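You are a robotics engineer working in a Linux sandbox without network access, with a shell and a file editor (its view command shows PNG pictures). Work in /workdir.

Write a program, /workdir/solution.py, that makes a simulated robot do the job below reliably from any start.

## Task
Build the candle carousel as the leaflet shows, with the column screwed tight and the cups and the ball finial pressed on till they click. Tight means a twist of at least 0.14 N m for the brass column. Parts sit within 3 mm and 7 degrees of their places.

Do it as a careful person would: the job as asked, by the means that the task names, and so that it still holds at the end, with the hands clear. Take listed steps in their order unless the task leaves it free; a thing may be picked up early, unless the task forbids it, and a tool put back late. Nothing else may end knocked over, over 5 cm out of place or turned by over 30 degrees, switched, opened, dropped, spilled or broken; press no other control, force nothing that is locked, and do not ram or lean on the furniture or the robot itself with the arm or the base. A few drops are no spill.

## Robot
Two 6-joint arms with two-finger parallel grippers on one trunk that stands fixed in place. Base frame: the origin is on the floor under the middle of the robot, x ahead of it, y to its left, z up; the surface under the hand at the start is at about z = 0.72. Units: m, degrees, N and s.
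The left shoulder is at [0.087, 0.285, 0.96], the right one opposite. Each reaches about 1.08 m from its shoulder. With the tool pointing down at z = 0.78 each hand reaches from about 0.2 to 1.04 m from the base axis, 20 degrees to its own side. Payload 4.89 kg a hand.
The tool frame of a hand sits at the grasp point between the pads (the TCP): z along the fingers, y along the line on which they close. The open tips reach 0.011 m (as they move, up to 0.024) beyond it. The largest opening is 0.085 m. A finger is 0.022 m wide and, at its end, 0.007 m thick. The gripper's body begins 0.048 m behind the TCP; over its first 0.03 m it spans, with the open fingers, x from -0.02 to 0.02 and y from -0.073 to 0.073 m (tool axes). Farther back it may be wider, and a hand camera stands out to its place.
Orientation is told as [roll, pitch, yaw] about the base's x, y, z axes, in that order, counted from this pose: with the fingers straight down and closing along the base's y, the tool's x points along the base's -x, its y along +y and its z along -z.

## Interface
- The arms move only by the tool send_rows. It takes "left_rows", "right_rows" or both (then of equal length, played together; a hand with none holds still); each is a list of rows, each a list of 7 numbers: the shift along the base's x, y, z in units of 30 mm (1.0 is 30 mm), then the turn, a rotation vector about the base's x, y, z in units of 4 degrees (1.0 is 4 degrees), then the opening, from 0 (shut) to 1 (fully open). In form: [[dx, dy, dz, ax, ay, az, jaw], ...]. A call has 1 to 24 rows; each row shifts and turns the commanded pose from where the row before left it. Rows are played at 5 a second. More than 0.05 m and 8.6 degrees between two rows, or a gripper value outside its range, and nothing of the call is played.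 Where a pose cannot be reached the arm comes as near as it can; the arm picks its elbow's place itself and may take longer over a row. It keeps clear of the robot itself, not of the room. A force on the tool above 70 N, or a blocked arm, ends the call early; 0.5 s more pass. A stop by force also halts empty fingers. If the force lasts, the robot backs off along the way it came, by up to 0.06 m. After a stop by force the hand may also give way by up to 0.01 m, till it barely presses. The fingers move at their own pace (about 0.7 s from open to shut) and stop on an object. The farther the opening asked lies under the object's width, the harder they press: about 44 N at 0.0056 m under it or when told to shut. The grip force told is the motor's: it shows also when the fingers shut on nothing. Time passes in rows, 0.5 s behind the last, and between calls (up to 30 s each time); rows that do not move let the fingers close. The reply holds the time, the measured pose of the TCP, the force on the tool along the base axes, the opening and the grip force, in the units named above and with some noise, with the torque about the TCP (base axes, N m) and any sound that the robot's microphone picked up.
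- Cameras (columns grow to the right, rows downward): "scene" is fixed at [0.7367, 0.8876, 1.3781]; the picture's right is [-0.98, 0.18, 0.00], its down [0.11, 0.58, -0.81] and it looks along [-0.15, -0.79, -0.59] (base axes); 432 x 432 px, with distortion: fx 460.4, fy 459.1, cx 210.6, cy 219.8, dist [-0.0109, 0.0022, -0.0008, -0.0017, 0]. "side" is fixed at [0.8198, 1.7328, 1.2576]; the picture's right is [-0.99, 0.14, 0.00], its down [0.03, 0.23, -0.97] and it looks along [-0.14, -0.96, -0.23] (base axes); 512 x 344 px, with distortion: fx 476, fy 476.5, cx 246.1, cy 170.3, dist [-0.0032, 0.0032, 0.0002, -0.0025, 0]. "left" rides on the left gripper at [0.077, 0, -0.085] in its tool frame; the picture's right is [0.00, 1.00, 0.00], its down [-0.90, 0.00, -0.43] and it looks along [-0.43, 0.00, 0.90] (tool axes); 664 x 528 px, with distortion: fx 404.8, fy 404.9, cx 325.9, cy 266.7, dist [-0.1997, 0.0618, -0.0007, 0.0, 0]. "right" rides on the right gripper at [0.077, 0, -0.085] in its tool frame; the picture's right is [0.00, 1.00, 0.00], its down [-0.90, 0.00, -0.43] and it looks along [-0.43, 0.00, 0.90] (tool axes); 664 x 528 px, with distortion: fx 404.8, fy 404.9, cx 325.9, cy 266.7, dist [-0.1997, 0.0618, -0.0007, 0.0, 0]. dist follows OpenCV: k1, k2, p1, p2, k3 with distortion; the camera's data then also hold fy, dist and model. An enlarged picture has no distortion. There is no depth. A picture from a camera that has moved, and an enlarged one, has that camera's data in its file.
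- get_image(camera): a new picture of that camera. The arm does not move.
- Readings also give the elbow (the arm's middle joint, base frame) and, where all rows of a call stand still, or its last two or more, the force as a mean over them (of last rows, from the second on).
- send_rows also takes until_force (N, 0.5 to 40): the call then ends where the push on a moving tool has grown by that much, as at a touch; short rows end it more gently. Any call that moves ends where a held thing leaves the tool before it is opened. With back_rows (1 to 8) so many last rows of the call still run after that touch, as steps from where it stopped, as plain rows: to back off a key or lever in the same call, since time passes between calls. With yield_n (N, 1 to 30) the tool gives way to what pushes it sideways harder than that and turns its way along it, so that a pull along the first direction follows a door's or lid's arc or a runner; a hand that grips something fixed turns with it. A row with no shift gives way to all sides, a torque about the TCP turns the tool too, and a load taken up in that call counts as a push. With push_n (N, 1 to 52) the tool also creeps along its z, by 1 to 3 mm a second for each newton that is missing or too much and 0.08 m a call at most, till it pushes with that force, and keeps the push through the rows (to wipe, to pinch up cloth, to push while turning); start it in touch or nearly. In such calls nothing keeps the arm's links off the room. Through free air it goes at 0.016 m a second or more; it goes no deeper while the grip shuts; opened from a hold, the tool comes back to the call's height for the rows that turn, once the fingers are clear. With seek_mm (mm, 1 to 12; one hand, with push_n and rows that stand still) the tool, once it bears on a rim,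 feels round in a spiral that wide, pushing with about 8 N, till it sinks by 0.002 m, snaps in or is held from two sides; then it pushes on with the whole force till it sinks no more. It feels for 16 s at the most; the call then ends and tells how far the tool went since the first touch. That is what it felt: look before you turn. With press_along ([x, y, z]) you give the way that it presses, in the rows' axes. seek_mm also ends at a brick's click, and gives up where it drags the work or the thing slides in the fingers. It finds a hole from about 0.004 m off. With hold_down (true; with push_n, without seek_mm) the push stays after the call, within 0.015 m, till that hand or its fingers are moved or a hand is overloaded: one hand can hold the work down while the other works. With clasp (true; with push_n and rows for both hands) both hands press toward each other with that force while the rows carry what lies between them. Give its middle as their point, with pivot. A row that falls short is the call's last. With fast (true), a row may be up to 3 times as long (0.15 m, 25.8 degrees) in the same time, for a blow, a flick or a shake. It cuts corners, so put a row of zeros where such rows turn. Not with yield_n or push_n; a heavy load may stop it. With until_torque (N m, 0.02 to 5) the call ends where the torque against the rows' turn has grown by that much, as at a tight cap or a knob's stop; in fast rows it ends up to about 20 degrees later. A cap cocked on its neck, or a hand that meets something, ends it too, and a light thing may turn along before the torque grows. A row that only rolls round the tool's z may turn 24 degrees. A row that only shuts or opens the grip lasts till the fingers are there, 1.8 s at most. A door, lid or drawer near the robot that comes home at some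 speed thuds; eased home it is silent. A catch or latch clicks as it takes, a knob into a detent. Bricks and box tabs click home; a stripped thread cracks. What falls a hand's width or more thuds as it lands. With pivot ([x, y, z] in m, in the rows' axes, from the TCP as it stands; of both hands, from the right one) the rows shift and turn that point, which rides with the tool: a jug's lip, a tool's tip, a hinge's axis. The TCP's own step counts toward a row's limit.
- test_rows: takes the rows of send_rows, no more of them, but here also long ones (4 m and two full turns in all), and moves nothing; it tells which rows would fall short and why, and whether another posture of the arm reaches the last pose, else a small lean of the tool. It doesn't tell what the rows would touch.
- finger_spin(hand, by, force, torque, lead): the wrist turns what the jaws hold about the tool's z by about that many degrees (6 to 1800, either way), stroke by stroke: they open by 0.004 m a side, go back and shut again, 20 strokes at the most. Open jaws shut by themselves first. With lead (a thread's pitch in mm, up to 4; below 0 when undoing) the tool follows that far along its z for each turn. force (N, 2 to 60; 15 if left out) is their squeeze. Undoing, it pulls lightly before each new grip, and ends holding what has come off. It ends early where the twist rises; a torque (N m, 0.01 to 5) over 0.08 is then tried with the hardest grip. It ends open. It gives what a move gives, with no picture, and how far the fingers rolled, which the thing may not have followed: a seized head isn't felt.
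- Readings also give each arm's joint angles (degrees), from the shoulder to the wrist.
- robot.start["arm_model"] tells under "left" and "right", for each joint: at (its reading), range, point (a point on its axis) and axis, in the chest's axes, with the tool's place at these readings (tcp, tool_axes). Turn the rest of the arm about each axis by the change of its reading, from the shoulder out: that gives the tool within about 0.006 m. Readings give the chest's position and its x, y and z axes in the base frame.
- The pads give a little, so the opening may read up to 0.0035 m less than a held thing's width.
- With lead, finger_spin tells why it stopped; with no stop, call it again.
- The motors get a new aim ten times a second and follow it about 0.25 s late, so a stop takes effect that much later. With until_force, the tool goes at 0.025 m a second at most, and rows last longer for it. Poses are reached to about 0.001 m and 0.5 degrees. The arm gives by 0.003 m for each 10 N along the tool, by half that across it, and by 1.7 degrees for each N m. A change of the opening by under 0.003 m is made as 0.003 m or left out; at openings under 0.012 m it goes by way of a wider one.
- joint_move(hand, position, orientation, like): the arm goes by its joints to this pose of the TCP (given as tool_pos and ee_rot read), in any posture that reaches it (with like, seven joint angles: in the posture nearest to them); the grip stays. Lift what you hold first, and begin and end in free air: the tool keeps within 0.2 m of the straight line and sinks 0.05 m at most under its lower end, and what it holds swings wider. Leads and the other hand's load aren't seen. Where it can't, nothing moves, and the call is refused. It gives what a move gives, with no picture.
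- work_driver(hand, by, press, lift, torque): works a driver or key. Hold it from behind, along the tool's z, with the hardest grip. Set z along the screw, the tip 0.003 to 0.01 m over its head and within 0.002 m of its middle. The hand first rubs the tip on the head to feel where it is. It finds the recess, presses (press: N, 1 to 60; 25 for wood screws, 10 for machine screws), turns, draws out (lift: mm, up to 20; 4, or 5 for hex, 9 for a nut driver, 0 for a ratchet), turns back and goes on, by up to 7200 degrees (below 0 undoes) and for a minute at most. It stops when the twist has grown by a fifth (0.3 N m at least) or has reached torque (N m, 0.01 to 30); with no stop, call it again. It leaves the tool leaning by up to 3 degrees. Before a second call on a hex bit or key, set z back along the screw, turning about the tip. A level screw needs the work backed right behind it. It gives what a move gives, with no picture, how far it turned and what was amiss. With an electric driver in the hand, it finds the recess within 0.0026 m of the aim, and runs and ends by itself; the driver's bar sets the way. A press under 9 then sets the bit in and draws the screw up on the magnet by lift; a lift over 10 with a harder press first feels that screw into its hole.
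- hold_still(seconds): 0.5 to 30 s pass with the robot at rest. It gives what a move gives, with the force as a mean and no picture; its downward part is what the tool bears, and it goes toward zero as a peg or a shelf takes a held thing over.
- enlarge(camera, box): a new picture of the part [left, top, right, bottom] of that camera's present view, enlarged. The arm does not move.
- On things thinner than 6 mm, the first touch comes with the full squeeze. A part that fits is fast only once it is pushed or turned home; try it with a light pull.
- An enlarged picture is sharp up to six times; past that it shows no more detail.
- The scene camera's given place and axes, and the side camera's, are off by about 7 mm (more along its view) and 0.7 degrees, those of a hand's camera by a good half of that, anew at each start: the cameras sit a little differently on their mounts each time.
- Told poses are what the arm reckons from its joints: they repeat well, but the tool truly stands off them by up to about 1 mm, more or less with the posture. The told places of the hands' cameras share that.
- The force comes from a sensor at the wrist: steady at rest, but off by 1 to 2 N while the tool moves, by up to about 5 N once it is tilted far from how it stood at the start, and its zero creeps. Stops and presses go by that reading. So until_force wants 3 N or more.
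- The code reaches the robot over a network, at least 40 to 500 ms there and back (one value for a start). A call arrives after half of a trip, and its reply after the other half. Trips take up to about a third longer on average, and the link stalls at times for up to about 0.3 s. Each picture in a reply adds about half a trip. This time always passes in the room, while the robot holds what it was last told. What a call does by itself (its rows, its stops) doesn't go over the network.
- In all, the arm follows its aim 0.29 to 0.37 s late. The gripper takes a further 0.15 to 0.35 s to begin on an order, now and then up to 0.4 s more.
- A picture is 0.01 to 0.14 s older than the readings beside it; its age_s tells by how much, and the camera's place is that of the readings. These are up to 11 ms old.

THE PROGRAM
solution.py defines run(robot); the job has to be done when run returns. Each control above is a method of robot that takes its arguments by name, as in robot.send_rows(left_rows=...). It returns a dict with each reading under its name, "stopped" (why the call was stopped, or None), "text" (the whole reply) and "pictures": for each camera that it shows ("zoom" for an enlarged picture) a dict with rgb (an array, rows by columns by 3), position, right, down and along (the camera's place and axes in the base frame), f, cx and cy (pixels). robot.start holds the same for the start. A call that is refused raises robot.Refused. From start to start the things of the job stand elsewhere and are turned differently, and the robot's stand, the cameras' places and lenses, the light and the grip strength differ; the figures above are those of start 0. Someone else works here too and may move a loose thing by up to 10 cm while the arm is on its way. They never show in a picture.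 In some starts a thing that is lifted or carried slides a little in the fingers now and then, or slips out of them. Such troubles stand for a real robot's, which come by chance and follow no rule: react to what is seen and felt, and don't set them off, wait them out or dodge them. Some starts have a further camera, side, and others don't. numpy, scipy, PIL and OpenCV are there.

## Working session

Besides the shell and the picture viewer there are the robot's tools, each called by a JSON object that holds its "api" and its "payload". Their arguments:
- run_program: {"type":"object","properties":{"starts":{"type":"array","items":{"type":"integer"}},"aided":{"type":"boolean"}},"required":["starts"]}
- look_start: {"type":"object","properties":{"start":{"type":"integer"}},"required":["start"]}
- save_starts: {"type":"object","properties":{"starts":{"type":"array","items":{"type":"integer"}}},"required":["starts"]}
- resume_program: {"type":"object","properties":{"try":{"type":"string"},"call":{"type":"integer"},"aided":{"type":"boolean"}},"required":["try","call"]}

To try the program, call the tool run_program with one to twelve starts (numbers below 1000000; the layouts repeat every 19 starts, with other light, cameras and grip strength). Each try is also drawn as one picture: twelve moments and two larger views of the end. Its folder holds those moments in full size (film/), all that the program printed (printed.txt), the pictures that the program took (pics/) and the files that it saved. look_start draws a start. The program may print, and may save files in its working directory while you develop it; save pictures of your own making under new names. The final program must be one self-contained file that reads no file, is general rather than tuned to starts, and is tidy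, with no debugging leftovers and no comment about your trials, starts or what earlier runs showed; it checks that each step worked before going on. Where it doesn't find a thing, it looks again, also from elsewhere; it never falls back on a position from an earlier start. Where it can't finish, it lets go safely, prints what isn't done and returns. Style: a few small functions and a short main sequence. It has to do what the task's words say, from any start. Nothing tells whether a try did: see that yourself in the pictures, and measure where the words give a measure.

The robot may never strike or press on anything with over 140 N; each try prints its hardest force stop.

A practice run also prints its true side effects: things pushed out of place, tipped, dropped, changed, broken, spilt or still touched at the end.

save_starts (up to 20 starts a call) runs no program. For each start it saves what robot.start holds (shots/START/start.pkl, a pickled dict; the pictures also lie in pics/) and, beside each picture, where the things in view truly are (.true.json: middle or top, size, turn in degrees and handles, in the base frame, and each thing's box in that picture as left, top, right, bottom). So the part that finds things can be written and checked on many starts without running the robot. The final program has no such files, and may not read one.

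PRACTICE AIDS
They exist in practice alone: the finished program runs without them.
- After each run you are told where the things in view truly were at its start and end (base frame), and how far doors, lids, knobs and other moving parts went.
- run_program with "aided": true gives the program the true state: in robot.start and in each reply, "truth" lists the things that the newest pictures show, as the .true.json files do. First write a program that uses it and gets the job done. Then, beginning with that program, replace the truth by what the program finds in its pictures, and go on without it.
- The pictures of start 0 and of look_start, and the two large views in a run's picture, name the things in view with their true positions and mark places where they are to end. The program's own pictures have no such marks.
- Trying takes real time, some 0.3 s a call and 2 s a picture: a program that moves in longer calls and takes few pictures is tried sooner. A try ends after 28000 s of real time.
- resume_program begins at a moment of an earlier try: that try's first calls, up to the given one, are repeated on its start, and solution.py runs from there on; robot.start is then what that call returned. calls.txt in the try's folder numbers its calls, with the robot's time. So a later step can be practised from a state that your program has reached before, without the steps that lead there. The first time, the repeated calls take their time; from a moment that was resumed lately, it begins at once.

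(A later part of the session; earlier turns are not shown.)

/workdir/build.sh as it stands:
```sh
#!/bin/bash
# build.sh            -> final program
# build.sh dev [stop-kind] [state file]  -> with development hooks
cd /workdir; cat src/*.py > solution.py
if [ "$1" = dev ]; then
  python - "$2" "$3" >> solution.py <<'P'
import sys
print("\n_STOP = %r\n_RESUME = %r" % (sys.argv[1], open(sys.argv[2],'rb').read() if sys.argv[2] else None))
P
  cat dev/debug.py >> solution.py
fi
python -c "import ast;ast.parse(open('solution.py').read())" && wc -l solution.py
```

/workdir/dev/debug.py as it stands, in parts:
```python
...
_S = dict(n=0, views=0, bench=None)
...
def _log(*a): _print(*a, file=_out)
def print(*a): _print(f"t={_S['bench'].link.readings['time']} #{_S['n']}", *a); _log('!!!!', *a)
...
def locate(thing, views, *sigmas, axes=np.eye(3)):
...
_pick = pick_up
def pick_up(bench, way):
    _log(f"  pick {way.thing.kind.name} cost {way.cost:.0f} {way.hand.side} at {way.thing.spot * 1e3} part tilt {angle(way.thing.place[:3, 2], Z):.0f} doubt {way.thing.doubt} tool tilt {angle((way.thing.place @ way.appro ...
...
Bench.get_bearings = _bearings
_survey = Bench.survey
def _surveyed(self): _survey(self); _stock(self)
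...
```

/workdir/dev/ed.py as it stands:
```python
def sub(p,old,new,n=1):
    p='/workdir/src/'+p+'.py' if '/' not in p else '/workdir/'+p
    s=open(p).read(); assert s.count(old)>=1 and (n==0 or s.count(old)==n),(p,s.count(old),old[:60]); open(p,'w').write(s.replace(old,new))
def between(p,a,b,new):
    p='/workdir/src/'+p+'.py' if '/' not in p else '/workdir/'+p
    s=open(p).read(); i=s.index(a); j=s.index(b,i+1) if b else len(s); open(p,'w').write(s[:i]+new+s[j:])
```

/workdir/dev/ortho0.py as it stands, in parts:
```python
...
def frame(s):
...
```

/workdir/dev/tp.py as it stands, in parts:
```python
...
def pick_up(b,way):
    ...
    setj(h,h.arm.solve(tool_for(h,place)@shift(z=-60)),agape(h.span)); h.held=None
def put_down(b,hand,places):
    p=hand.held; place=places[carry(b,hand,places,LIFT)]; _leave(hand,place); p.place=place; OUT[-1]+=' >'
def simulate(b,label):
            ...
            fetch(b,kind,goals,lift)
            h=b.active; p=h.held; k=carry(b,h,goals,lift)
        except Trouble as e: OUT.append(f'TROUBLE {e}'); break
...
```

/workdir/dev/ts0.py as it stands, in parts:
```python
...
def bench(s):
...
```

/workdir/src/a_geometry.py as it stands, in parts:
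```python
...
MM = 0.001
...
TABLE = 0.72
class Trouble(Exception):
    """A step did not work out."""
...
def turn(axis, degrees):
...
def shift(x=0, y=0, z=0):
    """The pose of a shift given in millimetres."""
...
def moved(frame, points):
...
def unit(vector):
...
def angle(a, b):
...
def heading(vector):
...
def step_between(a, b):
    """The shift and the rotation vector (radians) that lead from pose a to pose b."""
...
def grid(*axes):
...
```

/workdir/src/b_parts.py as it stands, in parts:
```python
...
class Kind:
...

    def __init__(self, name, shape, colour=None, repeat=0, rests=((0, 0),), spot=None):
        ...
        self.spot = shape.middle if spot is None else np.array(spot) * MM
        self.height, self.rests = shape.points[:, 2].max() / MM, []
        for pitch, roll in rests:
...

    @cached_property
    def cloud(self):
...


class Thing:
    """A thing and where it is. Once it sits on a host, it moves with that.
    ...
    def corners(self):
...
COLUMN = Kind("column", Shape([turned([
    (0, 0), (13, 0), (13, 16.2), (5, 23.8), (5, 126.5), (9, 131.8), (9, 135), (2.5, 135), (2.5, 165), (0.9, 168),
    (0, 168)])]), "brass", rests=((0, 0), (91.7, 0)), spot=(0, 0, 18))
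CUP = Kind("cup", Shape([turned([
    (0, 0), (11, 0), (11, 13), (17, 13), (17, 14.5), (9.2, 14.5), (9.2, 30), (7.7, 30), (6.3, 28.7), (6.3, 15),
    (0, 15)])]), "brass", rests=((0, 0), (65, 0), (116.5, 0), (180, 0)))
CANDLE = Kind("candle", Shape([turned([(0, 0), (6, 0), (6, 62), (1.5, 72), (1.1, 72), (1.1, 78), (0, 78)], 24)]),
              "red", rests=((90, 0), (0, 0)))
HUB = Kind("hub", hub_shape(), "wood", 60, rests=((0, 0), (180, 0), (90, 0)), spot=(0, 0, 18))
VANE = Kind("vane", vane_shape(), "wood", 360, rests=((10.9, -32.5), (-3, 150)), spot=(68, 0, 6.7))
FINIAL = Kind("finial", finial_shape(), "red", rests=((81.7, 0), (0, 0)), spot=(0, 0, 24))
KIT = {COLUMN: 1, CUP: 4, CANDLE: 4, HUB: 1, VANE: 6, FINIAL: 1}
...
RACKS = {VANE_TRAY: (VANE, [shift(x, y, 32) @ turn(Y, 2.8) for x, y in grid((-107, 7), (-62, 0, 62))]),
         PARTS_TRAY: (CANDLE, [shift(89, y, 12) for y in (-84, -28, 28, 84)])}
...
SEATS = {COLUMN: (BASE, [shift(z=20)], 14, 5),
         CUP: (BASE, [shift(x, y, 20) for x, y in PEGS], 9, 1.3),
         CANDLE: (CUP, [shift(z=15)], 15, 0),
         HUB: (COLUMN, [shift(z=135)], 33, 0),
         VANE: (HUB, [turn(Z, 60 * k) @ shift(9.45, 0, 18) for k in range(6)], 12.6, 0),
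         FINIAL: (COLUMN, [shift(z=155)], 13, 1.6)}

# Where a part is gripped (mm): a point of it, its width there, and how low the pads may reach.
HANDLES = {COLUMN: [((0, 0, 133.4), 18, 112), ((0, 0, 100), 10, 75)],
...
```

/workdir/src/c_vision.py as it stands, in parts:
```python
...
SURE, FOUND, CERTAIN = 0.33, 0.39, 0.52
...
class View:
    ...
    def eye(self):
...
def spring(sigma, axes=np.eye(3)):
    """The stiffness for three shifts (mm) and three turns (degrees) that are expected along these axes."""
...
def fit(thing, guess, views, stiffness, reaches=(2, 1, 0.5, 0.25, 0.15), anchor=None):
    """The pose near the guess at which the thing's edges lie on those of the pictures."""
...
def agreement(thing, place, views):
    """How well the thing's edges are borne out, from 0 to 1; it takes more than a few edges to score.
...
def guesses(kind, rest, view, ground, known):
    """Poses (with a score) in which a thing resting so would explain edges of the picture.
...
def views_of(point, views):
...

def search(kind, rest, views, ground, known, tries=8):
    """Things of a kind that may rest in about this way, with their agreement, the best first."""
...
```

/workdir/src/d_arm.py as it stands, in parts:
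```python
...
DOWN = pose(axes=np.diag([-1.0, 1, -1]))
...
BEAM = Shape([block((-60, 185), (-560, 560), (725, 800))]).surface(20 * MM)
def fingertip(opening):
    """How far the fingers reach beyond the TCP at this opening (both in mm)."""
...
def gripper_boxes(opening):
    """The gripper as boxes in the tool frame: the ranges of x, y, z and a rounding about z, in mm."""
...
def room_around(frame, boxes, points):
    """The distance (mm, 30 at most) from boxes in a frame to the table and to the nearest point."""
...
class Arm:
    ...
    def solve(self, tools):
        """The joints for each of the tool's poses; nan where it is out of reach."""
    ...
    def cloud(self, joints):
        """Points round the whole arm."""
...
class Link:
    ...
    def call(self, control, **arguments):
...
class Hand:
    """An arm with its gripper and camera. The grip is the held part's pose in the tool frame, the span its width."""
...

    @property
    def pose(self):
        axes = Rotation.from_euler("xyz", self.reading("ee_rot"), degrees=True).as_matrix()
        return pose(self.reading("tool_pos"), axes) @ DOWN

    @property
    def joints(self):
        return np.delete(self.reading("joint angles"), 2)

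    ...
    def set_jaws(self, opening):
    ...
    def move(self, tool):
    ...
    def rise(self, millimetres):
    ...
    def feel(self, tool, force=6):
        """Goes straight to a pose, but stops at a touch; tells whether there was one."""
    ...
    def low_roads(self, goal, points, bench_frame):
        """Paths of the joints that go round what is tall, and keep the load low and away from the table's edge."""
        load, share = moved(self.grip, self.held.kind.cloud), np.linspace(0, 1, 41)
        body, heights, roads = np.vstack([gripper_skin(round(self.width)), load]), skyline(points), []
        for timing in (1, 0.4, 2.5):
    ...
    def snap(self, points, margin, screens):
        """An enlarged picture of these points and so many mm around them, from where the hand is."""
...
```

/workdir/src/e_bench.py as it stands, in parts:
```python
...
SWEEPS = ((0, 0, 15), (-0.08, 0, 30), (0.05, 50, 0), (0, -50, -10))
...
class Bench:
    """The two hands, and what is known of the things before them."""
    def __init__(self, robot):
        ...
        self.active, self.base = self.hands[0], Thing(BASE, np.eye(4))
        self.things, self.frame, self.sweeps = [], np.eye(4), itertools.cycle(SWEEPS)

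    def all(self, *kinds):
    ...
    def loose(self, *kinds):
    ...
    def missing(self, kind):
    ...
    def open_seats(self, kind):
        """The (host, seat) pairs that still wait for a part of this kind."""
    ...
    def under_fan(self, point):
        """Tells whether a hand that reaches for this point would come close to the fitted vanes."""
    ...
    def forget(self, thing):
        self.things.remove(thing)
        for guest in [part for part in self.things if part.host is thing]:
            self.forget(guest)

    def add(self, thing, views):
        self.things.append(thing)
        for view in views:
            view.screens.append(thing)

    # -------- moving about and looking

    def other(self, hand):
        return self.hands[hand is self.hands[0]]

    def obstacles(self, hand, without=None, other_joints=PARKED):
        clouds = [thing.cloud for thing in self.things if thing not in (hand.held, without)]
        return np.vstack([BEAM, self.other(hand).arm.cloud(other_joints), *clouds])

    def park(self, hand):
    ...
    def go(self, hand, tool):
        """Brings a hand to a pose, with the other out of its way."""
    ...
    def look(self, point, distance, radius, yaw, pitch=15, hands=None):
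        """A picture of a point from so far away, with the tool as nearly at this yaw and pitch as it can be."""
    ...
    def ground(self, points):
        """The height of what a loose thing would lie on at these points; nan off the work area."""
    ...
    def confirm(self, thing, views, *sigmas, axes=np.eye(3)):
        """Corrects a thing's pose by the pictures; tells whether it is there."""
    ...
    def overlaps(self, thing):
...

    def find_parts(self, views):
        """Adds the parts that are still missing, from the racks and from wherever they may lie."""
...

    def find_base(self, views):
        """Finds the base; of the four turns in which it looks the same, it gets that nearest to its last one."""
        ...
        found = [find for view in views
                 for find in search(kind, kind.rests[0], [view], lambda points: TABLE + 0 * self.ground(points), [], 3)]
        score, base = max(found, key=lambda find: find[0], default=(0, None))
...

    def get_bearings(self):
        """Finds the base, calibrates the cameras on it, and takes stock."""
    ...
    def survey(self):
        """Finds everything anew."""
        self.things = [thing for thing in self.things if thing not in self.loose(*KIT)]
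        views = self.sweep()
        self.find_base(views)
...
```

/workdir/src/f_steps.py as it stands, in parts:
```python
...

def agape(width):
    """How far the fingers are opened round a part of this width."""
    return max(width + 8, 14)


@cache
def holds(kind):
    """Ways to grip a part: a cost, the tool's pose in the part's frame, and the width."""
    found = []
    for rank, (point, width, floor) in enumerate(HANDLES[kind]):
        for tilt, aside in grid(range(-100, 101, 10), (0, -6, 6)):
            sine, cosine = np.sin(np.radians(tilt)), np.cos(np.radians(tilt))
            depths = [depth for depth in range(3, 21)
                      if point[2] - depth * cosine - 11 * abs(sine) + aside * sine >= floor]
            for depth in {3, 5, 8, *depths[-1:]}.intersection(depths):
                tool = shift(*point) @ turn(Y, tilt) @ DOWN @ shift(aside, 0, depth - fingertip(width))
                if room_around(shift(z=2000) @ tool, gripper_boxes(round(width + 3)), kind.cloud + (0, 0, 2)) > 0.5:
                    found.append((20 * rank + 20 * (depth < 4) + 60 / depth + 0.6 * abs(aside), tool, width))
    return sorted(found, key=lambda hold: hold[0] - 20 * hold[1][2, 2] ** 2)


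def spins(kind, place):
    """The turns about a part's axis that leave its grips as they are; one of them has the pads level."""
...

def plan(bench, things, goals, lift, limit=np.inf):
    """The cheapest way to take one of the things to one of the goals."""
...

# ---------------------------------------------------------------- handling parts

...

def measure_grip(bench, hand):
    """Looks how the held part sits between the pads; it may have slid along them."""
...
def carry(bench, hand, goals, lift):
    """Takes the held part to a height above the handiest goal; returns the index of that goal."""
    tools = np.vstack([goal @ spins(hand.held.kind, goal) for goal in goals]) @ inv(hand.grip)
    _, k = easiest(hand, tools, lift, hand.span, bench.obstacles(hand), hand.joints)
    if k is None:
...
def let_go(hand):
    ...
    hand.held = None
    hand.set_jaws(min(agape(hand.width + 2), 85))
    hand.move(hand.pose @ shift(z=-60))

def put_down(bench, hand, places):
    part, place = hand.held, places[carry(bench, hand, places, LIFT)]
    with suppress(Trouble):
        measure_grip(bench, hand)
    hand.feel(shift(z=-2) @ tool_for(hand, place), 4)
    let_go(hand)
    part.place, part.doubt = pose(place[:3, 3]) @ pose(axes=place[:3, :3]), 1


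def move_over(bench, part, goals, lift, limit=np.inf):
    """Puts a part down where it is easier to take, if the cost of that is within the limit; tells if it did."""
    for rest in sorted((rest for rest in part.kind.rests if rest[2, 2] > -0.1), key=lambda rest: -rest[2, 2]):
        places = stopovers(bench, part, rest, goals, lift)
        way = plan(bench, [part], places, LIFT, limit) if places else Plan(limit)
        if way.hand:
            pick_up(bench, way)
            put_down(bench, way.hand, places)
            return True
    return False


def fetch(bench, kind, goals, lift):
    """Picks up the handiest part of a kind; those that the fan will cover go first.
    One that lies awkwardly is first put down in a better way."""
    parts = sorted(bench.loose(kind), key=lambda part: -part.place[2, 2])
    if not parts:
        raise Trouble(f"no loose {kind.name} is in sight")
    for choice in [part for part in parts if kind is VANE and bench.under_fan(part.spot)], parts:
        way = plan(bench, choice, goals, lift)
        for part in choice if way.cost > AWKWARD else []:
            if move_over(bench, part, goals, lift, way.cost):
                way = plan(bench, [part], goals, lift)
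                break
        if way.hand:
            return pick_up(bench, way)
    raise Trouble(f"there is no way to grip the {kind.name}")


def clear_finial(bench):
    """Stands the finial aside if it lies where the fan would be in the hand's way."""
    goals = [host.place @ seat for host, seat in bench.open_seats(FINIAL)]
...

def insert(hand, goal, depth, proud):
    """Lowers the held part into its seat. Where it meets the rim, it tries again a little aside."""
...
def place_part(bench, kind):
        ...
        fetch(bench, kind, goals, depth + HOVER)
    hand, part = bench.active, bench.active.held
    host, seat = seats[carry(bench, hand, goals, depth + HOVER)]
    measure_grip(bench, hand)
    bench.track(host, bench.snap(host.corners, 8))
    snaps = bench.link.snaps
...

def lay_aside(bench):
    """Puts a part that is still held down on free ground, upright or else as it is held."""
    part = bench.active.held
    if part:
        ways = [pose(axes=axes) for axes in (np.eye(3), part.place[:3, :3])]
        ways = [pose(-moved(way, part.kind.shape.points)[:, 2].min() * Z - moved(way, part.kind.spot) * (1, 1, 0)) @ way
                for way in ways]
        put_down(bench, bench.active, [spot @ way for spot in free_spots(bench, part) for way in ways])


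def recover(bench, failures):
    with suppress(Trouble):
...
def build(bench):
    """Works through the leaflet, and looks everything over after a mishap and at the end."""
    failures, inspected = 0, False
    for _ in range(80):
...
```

```bash
cd /workdir && cat > /tmp/e.py <<'E'
from ed import *
between('b_parts','        self.height, self.rests = shape','    @cached_property','''        self.height = shape.points[:, 2].max() / MM
        self.rests = [self.resting(turn(Y, pitch) @ turn(X, roll)) for pitch, roll in rests]

    def resting(self, attitude):
        """The pose in which it touches the ground in this attitude, with its spot over the origin."""
        return pose([*-moved(attitude, self.spot)[:2], -moved(attitude, self.shape.points)[:, 2].min()]) @ attitude

''')
between('b_parts','# Where a part is gripped',None,'''# Where a part is gripped (mm): a frame in it with the pads along y, its width there, and how far below that
# the pads may reach. The spare handles serve only to move a part that lies badly.
HANDLES = {COLUMN: [(shift(z=133.4), 18, 21.4), (shift(z=100), 10, 25)],
           CUP: [(shift(z=28), 18.4, 12)],
           CANDLE: [(shift(z=56), 12, 20)],
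           HUB: [(shift(z=13), 50, 11)],
           VANE: [(shift(17, 0, 11), 2, 9)],
           FINIAL: [(shift(z=24), 22, 16)]}
SPARE_HANDLES = {COLUMN: [(shift(z=55), 10, 40)],
                 CUP: [(shift(z=2), 22, 40), (shift(z=15) @ turn(X, 90), 30, 40)],
                 CANDLE: [(shift(z=25), 12, 40), (shift(z=39) @ turn(X, 90), 78, 40)],
                 HUB: [(shift(z=9), 50, 40)],
                 VANE: [(shift(55, 0, 6.7) @ turn(X, 30), 37, 40), (shift(8, 0, 0), 2, 40)],
                 FINIAL: [(shift(z=17.5) @ turn(X, 90), 35, 40)]}
''')
between('f_steps','def agape','def spins','''def agape(width):
    """How far the fingers are opened round a part of this width."""
    return np.clip(width + 8, 14, 85)


@cache
def holds(kind, spare):
    """Ways to grip a part: a cost, the tool's pose in the part's frame, and the width."""
    found = []
    for rank, (handle, width, reach) in enumerate(HANDLES[kind] + SPARE_HANDLES[kind] * spare):
        for tilt, aside in grid(range(-180, 180, 10), (0, -6, 6, -9, 9)):
            sine, cosine = np.sin(np.radians(tilt)), np.cos(np.radians(tilt))
            depths = [depth for depth in range(3, 21) if depth * cosine + 11 * abs(sine) - aside * sine <= reach]
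            for depth in {3, 5, 8, *depths[-1:]}.intersection(depths[:1] if abs(aside) > 6 else depths):
                tool = handle @ turn(Y, tilt) @ DOWN @ shift(aside, 0, depth - fingertip(width))
                if room_around(shift(z=2000) @ tool, gripper_boxes(round(width + 3)), kind.cloud + (0, 0, 2)) > 0.5:
                    found.append((20 * rank + 20 * (depth < 4) + 60 / depth + aside ** 2 / 8, tool, width))
    return sorted(found, key=lambda hold: hold[0] + 20 * hold[1][2, 2])


''')
between('f_steps','def plan(','# ---------------------------------------------------------------- handling','''def plan(bench, things, goals, lift, limit=np.inf, spare=False):
    """The cheapest way to take one of the things to one of the goals."""
    best = Plan(limit)
    for thing, hand in itertools.product(things if goals else [], (bench.active, bench.other(bench.active))):
        points, turns = bench.obstacles(hand, thing), spins(thing.kind, thing.place)
        ends = np.vstack([goal @ spins(thing.kind, goal) for goal in goals])
        for (lean_cost, lean), (hold_cost, hold, width) in itertools.product(leans(thing), holds(thing.kind, spare)):
            cost, approaches = lean_cost + hold_cost + 8 * (hand is not bench.active), lean @ turns @ hold
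            least = angle(ends[:, :3, :3] @ hold[:3, 2], -Z).min() ** 2 / 60
            if cost + least >= min(best.cost, 200) or (lean_cost and width > 2):
                continue
            pick_cost, k = easiest(hand, thing.place @ approaches, LIFT, width, points, hand.joints,
                                   best.cost - cost - least)
            if k is not None:
                near = hand.arm.solve(thing.place @ approaches[k])
                put_cost, j = easiest(hand, ends @ hold, lift, width, points, near, best.cost - cost - pick_cost)
                if j is not None:
                    best = Plan(cost + pick_cost + put_cost, hand, thing, turns[k] @ hold, approaches[k], width)
    return best


def free_places(bench, part, attitude):
    """Poses in which a part may be put down in this attitude, on even ground and clear of all else; the best first."""
    yaws = range(0, 360, 45) if attitude[2, 2] < 1 else [0]
    rests = np.array([turn(Z, yaw) @ part.kind.resting(pose(axes=attitude[:3, :3])) for yaw in yaws])
    places = np.vstack([bench.frame @ shift(x, y) @ rests for x, y in grid(range(-60, 61, 20), range(-360, 361, 20))])
    outline = part.kind.cloud[::len(part.kind.cloud) // 30]
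    outline = outline + 10 * MM * unit(outline - part.kind.shape.middle)
    points = outline @ places[:, :3, :3].transpose(0, 2, 1) + places[:, None, :3, 3]
    heights = bench.ground(points.reshape(-1, 3)).reshape(len(places), -1)
    others = np.vstack([other.cloud for other in bench.things if other is not part])
    room = cKDTree(others[others[:, 2] > TABLE + 10 * MM, :2]).query(points[..., :2])[0].min(1)
    places[:, 2, 3] += heights[:, 0] - TABLE
    found = []
    for k in np.argsort(0.05 * norm(places[:, :3, 3] - part.spot, axis=1) - room):
        if (np.ptp(heights[k]) == 0 and room[k] > 8 * MM and not bench.under_fan(places[k, :3, 3])
                and all(np.abs(places[k] - place).max() > 0.07 for place in found)):
            found.append(places[k])
    return found[:5 + 2 * len(yaws)]


def stopovers(bench, part, rest, goals, lift):
    """Poses in which a part could be put to rest so that it is easy to take it to a goal from there."""
    before, handy = part.place, []
    for part.place in free_places(bench, part, rest):
        if len(handy) < 4 and plan(bench, [part], goals, lift, 0.9 * AWKWARD).hand:
            handy.append(part.place)
    part.place = before
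    return handy


''')
between('f_steps','def put_down','def insert','''def put_down(bench, hand, places):
    part, place = hand.held, places[carry(bench, hand, places, LIFT)]
    with suppress(Trouble):
        measure_grip(bench, hand)
    hand.feel(shift(z=-2) @ tool_for(hand, place), 4)
    let_go(hand)
    part.place, part.doubt = place, 1


def move_to(bench, part, places, limit=np.inf):
    """Puts a part down at one of the places, if the cost of that is within the limit; tells if it did."""
    way = plan(bench, [part], places, LIFT, limit, spare=True)
    if way.hand:
        pick_up(bench, way)
        put_down(bench, way.hand, places)
    return bool(way.hand)


def move_over(bench, part, goals, lift, limit=np.inf):
    """Puts a part to rest where it is easier to take."""
    rests = sorted((rest for rest in part.kind.rests if rest[2, 2] > -0.1), key=lambda rest: -rest[2, 2])
    return any(move_to(bench, part, stopovers(bench, part, rest, goals, lift), limit) for rest in rests)


def turn_over(bench, part):
    """Puts a part down as far toward upright as the hand can turn it, and finds it again where it comes to rest."""
    roll = turn(X, -30 * (part.kind is VANE))
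    for pitch in (pitch for pitch in (30, 55, 70, 90, 115) if pitch < angle(part.place[:3, 2], Z) - 25):
        ways = (pitch, -pitch) if part.kind is VANE else (pitch,)
        if move_to(bench, part, [place for way in ways for place in free_places(bench, part, turn(Y, way) @ roll)]):
            bench.forget(part)
            bench.find_parts([])
            return True
    return False


def fetch(bench, kind, goals, lift):
    """Picks up the handiest part of a kind; those that the fan will cover go first.
    If it lies awkwardly, it is only put down in a better way for now."""
    parts = sorted(bench.loose(kind), key=lambda part: -part.place[2, 2])
    if not parts:
        raise Trouble(f"no loose {kind.name} is in sight")
    for choice in [part for part in parts if kind is VANE and bench.under_fan(part.spot)], parts:
        way = plan(bench, choice, goals, lift)
        if way.cost > AWKWARD and any(move_over(bench, part, goals, lift, way.cost) for part in choice):
            return
        if way.hand:
            pick_up(bench, way)
            return
    if not any(turn_over(bench, part) for part in parts):
        for part in parts:
            bench.forget(part)
        raise Trouble(f"there is no way to grip the {kind.name}")


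def clear_finial(bench):
    """Stands the finial aside if it lies where the fan would be in the hand's way."""
    goals = [host.place @ seat for host, seat in bench.open_seats(FINIAL)]
    for finial in bench.loose(FINIAL):
        if bench.under_fan(finial.spot):
            move_over(bench, finial, goals, SEATS[FINIAL][2] + HOVER)


''')
sub('f_steps','''    hand, part = bench.active, bench.active.held
    host, seat''','''    hand, part = bench.active, bench.active.held
    if not part:
        return
    host, seat''')
between('f_steps','def lay_aside','def recover','''def lay_aside(bench):
    """Puts a part that is still held down on free ground, in one of its rests or else as it is held."""
    part = bench.active.held
    if part:
        attitudes = (*(rest for rest in part.kind.rests if rest[2, 2] > -0.1), part.place)
        put_down(bench, bench.active, [place for way in attitudes for place in free_places(bench, part, way)])


''')
sub('f_steps','''    tools = np.vstack([goal @ spins(hand.held.kind, goal) for goal in goals]) @ inv(hand.grip)
''','''    tools = np.reshape([goal @ spins(hand.held.kind, goal) for goal in goals], (-1, 4, 4)) @ inv(hand.grip)
''')
sub('f_steps','min(agape(hand.width + 2), 85)','agape(hand.width + 2)')
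sub('e_bench','''        clouds = [thing.cloud for thing in self.things if thing not in (hand.held, without)]
        return np.vstack([BEAM, self.other(hand).arm.cloud(other_joints), *clouds])''','''        clouds = [thing.cloud for thing in self.things if thing not in (hand.held, without)]
        points = np.vstack([BEAM, self.other(hand).arm.cloud(other_joints), *clouds])
        return points[points[:, 2] > TABLE + 1 * MM]''')
sub('d_arm','''        load, share = moved(self.grip, self.held.kind.cloud), np.linspace(0, 1, 41)
''','''        corners, share = self.held.kind.shape.points, np.linspace(0, 1, 41)
        load = moved(self.grip, grid(*np.linspace(corners.min(0), corners.max(0), 8).T))
''')
sub('dev/tp.py','''            h=b.active; p=h.held; k=carry''','''            if not b.active.held: continue
            h=b.active; p=h.held; k=carry''')
E
PYTHONPATH=dev python /tmp/e.py
export OMP_NUM_THREADS=1; (time python dev/tp.py 018_start23 018_start24 > /tmp/o1 2>&1 & python dev/tp.py 018_start19 018_start25 > /tmp/o2 2>&1; wait; cat /tmp/o1 /tmp/o2)
```

```text
018_start23 col:l7; cup:l12; cup:l13; cup:l13; cup:l15; can:l9; can:l9; can:l12; can:l14; fin/79:l94 t40h40l0 >; hub:l38; van/31:l51 t22h0l10; van:l38; van:l38; van/34:l65 t32h10l0; van/38:l66 t25h10l10; van/31:l96 t6h10l30 >; van/34:r81 t25h0l10; fin:l27
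018_start24 col:l7; cup:l12; cup:l16; cup:l22; cup/64:l52 t35h30l0; can:l16; can:l21; can:l23; can:l36; hub/9:l21 t9h0l0; van:l37; van:l39; van:l42; van:l45; van/34:l61 t25h0l10; van/33:r97 t6h0l30; fin/81:l150 t44h40l0 >; fin:l18
018_start19 col:l14; cup:l12; cup:l12; cup:l12; cup:l14; can:l8; can:l10; TROUBLE no loose candle is in sight
018_start25 col:l6; cup:l12; cup:l12; cup:l13; cup:l14; can:l9; can:l11; can:l13; can:l20; fin/81:l103 t42h40l0 >; hub/10:l15 t5h10l0; van:l37; van:l39; van:l43; van:l45; van:l43; van:r58; fin:l28
real	1m54.433s
user	1m46.694s
sys	0m0.240s
```

```bash
cd /workdir && cat > /tmp/e.py <<'E'
from ed import *
sub('b_parts','''    @cached_property
''','''    @property
    def props(self):
        """Poses in which it may lie on or against something."""
        return [shift(z=height) @ self.resting(turn(Y, tip) @ pose(axes=rest[:3, :3]))
                for rest in self.rests for height, tip in ((0, -20), (0, 20), (12, 0), (12, -20), (12, 20), (24, 0))]

    @cached_property
''')
between('c_vision','def search(',None,'''def search(kind, rests, views, ground, known, tries):
    """Things of a kind that may lie in about one of these ways, with their merit, the best first."""
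    found = sorted((guess for view, rest in itertools.product(views, rests)
                    for guess in guesses(kind, rest, view, ground, known)), key=lambda guess: -guess[0])
    loose, reach = ((6, 6, 4, 10, 10, 10), 3) if kind in KIT else ((15, 15, 15, 0.01, 0.01, 8), 8)
    tried, fitted = [], []
    for score, place in found:
        if len(tried) == tries or score < 0.5 * found[0][0]:
            break
        if any(np.abs(moved(place, kind.shape.points[::5]) - moved(other, kind.shape.points[::5])).max() < 6 * MM
               for other in tried):
            continue
        tried.append(place)
        thing, seen = Thing(kind, place), views_of(moved(place, kind.spot), views)
        askew = fit(thing, place, seen, spring(loose), np.geomspace(reach, 0.5, reach + 1))
        flat = fit(thing, askew, seen, spring((15, 15, 0.1, 0.2, 0.2, 15)), (1.5, 1, 0.5), place)
        scores = agreement(thing, flat, seen), agreement(thing, askew, seen) - 0.07
        thing.place, thing.doubt = (flat, 0.3) if scores[0] > scores[1] else (askew, 2)
        fitted.append((max(scores), thing))
    return sorted(fitted, key=lambda result: -result[0])
''')
sub('e_bench','search(kind, kind.rests[0], [view],','search(kind, kind.rests, [view],')
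sub('e_bench','self.things, self.frame, self.sweeps = [], np.eye(4), itertools.cycle(SWEEPS)','''self.things, self.lost, self.frame = [], [], np.eye(4)
        self.sweeps, self.sides = itertools.cycle(SWEEPS), itertools.cycle(((-70, 70), (-20, 130), (20, -130)))''')
sub('e_bench','''        self.things.remove(thing)
''','''        self.things.remove(thing)
        self.lost.append(thing)
''')
between('e_bench','    def find_parts','    def find_base','''    def examine(self, kind, point, radius, views):
        """Looks closely, from two sides, for a part that may lie in any way near a point."""
        def ground(points):
            return np.where(norm((points - point)[:, :2], axis=1) < radius, self.ground(points), np.nan)

        point = np.r_[point[:2], TABLE + 20 * MM]
        close = [self.look(point, 0.3, radius + kind.shape.radius, heading(self.frame[:3, 0]) + yaw, -5)
                 for yaw in next(self.sides)]
        found = [(FOUND, None)]
        for rests in kind.rests, kind.props:
            if max(score for score, _ in found) < CERTAIN:
                found += [(score, thing) for score, thing in search(kind, rests, close, ground, self.all(*KIT), 12)
                          if not self.overlaps(thing)]
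        _, thing = max(found, key=lambda find: find[0])
        if thing:
            self.add(thing, views)

    def find_racked(self, views):
        for tray in self.all(*RACKS):
            kind, homes = RACKS[tray.kind]
            for thing in (Thing(kind, tray.place @ home) for home in homes if self.missing(kind)):
                fits = [locate(thing, [view], (2, 2, 0.1, 0.3, 0.3, 1)) for view in views_of(thing.spot, views)]
                score, thing.place = max(fits, key=lambda found: found[0], default=(0, thing.place))
                if score > FOUND and not self.overlaps(thing):
                    self.add(thing, views)

    def find_loose(self, kind, views):
        """Searches for the missing parts of a kind. Doubtful finds, and the places where one was lost,
        get a closer look."""
        leads, found = [(0.35, part.spot, 0.08) for part in self.lost if part.kind is kind], []
        plain = 1 if leads else 0.45
        for rank, rest in enumerate(kind.rests):
            if sum(score > 0.45 for score, _ in found) < self.missing(kind):
                more = search(kind, [rest], views, self.ground, self.all(*KIT), 5 + 3 * self.missing(kind))
                found = distinct(found + [(score - 0.05 * rank, thing) for score, thing in more])
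        for score, thing in found[:self.missing(kind) + 2]:
            if score > plain and self.missing(kind) and not self.overlaps(thing):
                self.add(thing, views)
            elif score > 0.22 and not self.overlaps(thing):
                leads.append((score, thing.spot, 0.025))
        for _, point, radius in sorted(leads, key=lambda lead: -lead[0]):
            if self.missing(kind):
                with suppress(Trouble):
                    self.examine(kind, point, radius, views)
        self.lost = [part for part in self.lost if self.missing(part.kind)]

''')
between('e_bench','        for view in views:\n            view.screens[1:] = self.things','    def get_bearings','''        for view in views:
            view.screens[1:] = self.things
        for part in self.loose(*KIT):
            if all(locate(part, [view], (2, 2, 0.1, 0.3, 0.3, 2))[0] < SURE for view in views_of(part.spot, views)):
                self.forget(part)
        for view in views:
            view.screens[1:] = self.things
        self.find_racked(views)
        for kind in KIT:
            self.find_loose(kind, views)

''')
sub('e_bench','''        self.things = [thing for thing in self.things if thing not in self.loose(*KIT)]
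''','')
sub('f_steps','bench.find_parts([])','bench.find_loose(part.kind, [])')
between('f_steps','def pick_up','def measure_grip','''def close_on(bench, way):
    hand, thing, name = way.hand, way.thing, way.thing.kind.name
    view = bench.snap(thing.corners, 10)
    if not bench.confirm(thing, [view], (3, 3, thing.doubt, 2 * thing.doubt, 2 * thing.doubt, 3), (7, 7, 1, 3, 3, 12)):
        raise Trouble(f"the {name} is no longer where it was")
    tool = thing.place @ way.approach
    hand.move(tool @ shift(z=-35))
    hand.feel(tool)
    if norm(step_between(hand.pose, tool)[:3]) > 2.5 * MM:
        raise Trouble(f"the fingers met something beside the {name}")
    hand.set_jaws(0)
    if abs(hand.width - way.width) > min(3, 0.55 * way.width):
        raise Trouble(f"the fingers missed the {name}")


def pick_up(bench, way):
    hand = way.hand
    hand.opening = agape(way.width)
    bench.go(hand, way.thing.place @ way.approach @ shift(z=-60))
    try:
        close_on(bench, way)
    except Trouble:
        bench.forget(way.thing)
        raise
    hand.held, hand.grip, hand.span = way.thing, inv(way.hold), way.width
    hand.rise(LIFT)


''')
sub('f_steps','failures, inspected = 0, False','failures, inspected = int(any(bench.missing(kind) for kind in KIT)), False')

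# dev hooks
sub('dev/debug.py','''_survey = Bench.survey''','''_search = search
def search(kind, rests, views, ground, known, tries):
    t = _time.process_time(); f = _search(kind, rests, views, ground, known, tries)
    if views and kind in KIT: _log(f"   search {kind.name} x{len(rests)} v{views[0].number}+{len(views)}:", *['%.2f%s' % (s, np.r_[th.spot * 1e3, angle(th.place[:3, 2], Z), th.doubt].round().astype(int)) for s, th in distinct(f)[:4]], '%.0fs' % (_time.process_time() - t))
    return f
_examine = Bench.examine
def _examined(self, kind, point, radius, views):
    _log('  examine', kind.name, (point * 1e3).round(), radius); _examine(self, kind, point, radius, views)
Bench.examine = _examined
_rng = np.random.default_rng()
_command = Hand.command
def _chaos(self, rows, **options):
    if _CHAOS and self.held and not options and len(rows) > 2 and _S.get('drop', 0) > 0:
        k = _S['drop']; _S['drop'] -= len(rows)
        if k <= len(rows):
            rows = [[*r, (i >= k - 1) * min(self.width + 8, 85) / 85] for i, r in enumerate(rows[:k + 3])]
            self.link.call('send_rows', **{self.side + '_rows': rows + [[0] * 6 + [rows[-1][6]]]}); self.held.place = self.pose @ self.grip
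            self.link.call('send_rows', **{self.side + '_rows': [[0] * 7]}); _S['drop'] = 0
            return 'CHAOS dropped the %s at %s' % (self.held.kind.name, (self.held.spot * 1e3).round())
    return _command(self, rows, **options)
Hand.command = _chaos
_close = close_on
def close_on(bench, way):
    _close(bench, way); _S['drop'] = int(_rng.integers(2, 26)) if _rng.random() < _CHAOS else 0
_survey = Bench.survey''')
sub('build.sh','''print("\\n_STOP = %r\\n_RESUME''','''import os; print("\\n_CHAOS = %s" % os.environ.get("CHAOS", 0))
print("\\n_STOP = %r\\n_RESUME''')
E
PYTHONPATH=dev python /tmp/e.py; ./build.sh dev column
```

```text
1801 solution.pyTraceback (most recent call last):
  File "/tmp/e.py", line 158, in <module>
    sub('build.sh','''print("\\n_STOP = %r\\n_RESUME''','''import os; print("\\n_CHAOS = %s" % os.environ.get("CHAOS", 0))
    ~~~^^^^^^^^^^^^^^^^^^^^^^^^^^^^^^^^^^^^^^^^^^^^^^^^^^^^^^^^^^^^^^^^^^^^^^^^^^^^^^^^^^^^^^^^^^^^^^^^^^^^^^^^^^^^^^^^^^^
    print("\\n_STOP = %r\\n_RESUME''')
    ^^^^^^^^^^^^^^^^^^^^^^^^^^^^^^^^^^
  File "/workdir/dev/ed.py", line 3, in sub
    s=open(p).read(); assert s.count(old)>=1 and (n==0 or s.count(old)==n),(p,s.count(old),old[:60]); open(p,'w').write(s.replace(old,new))
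      ~~~~^^^
FileNotFoundError: [Errno 2] No such file or directory: '/workdir/src/build.sh.py'
```

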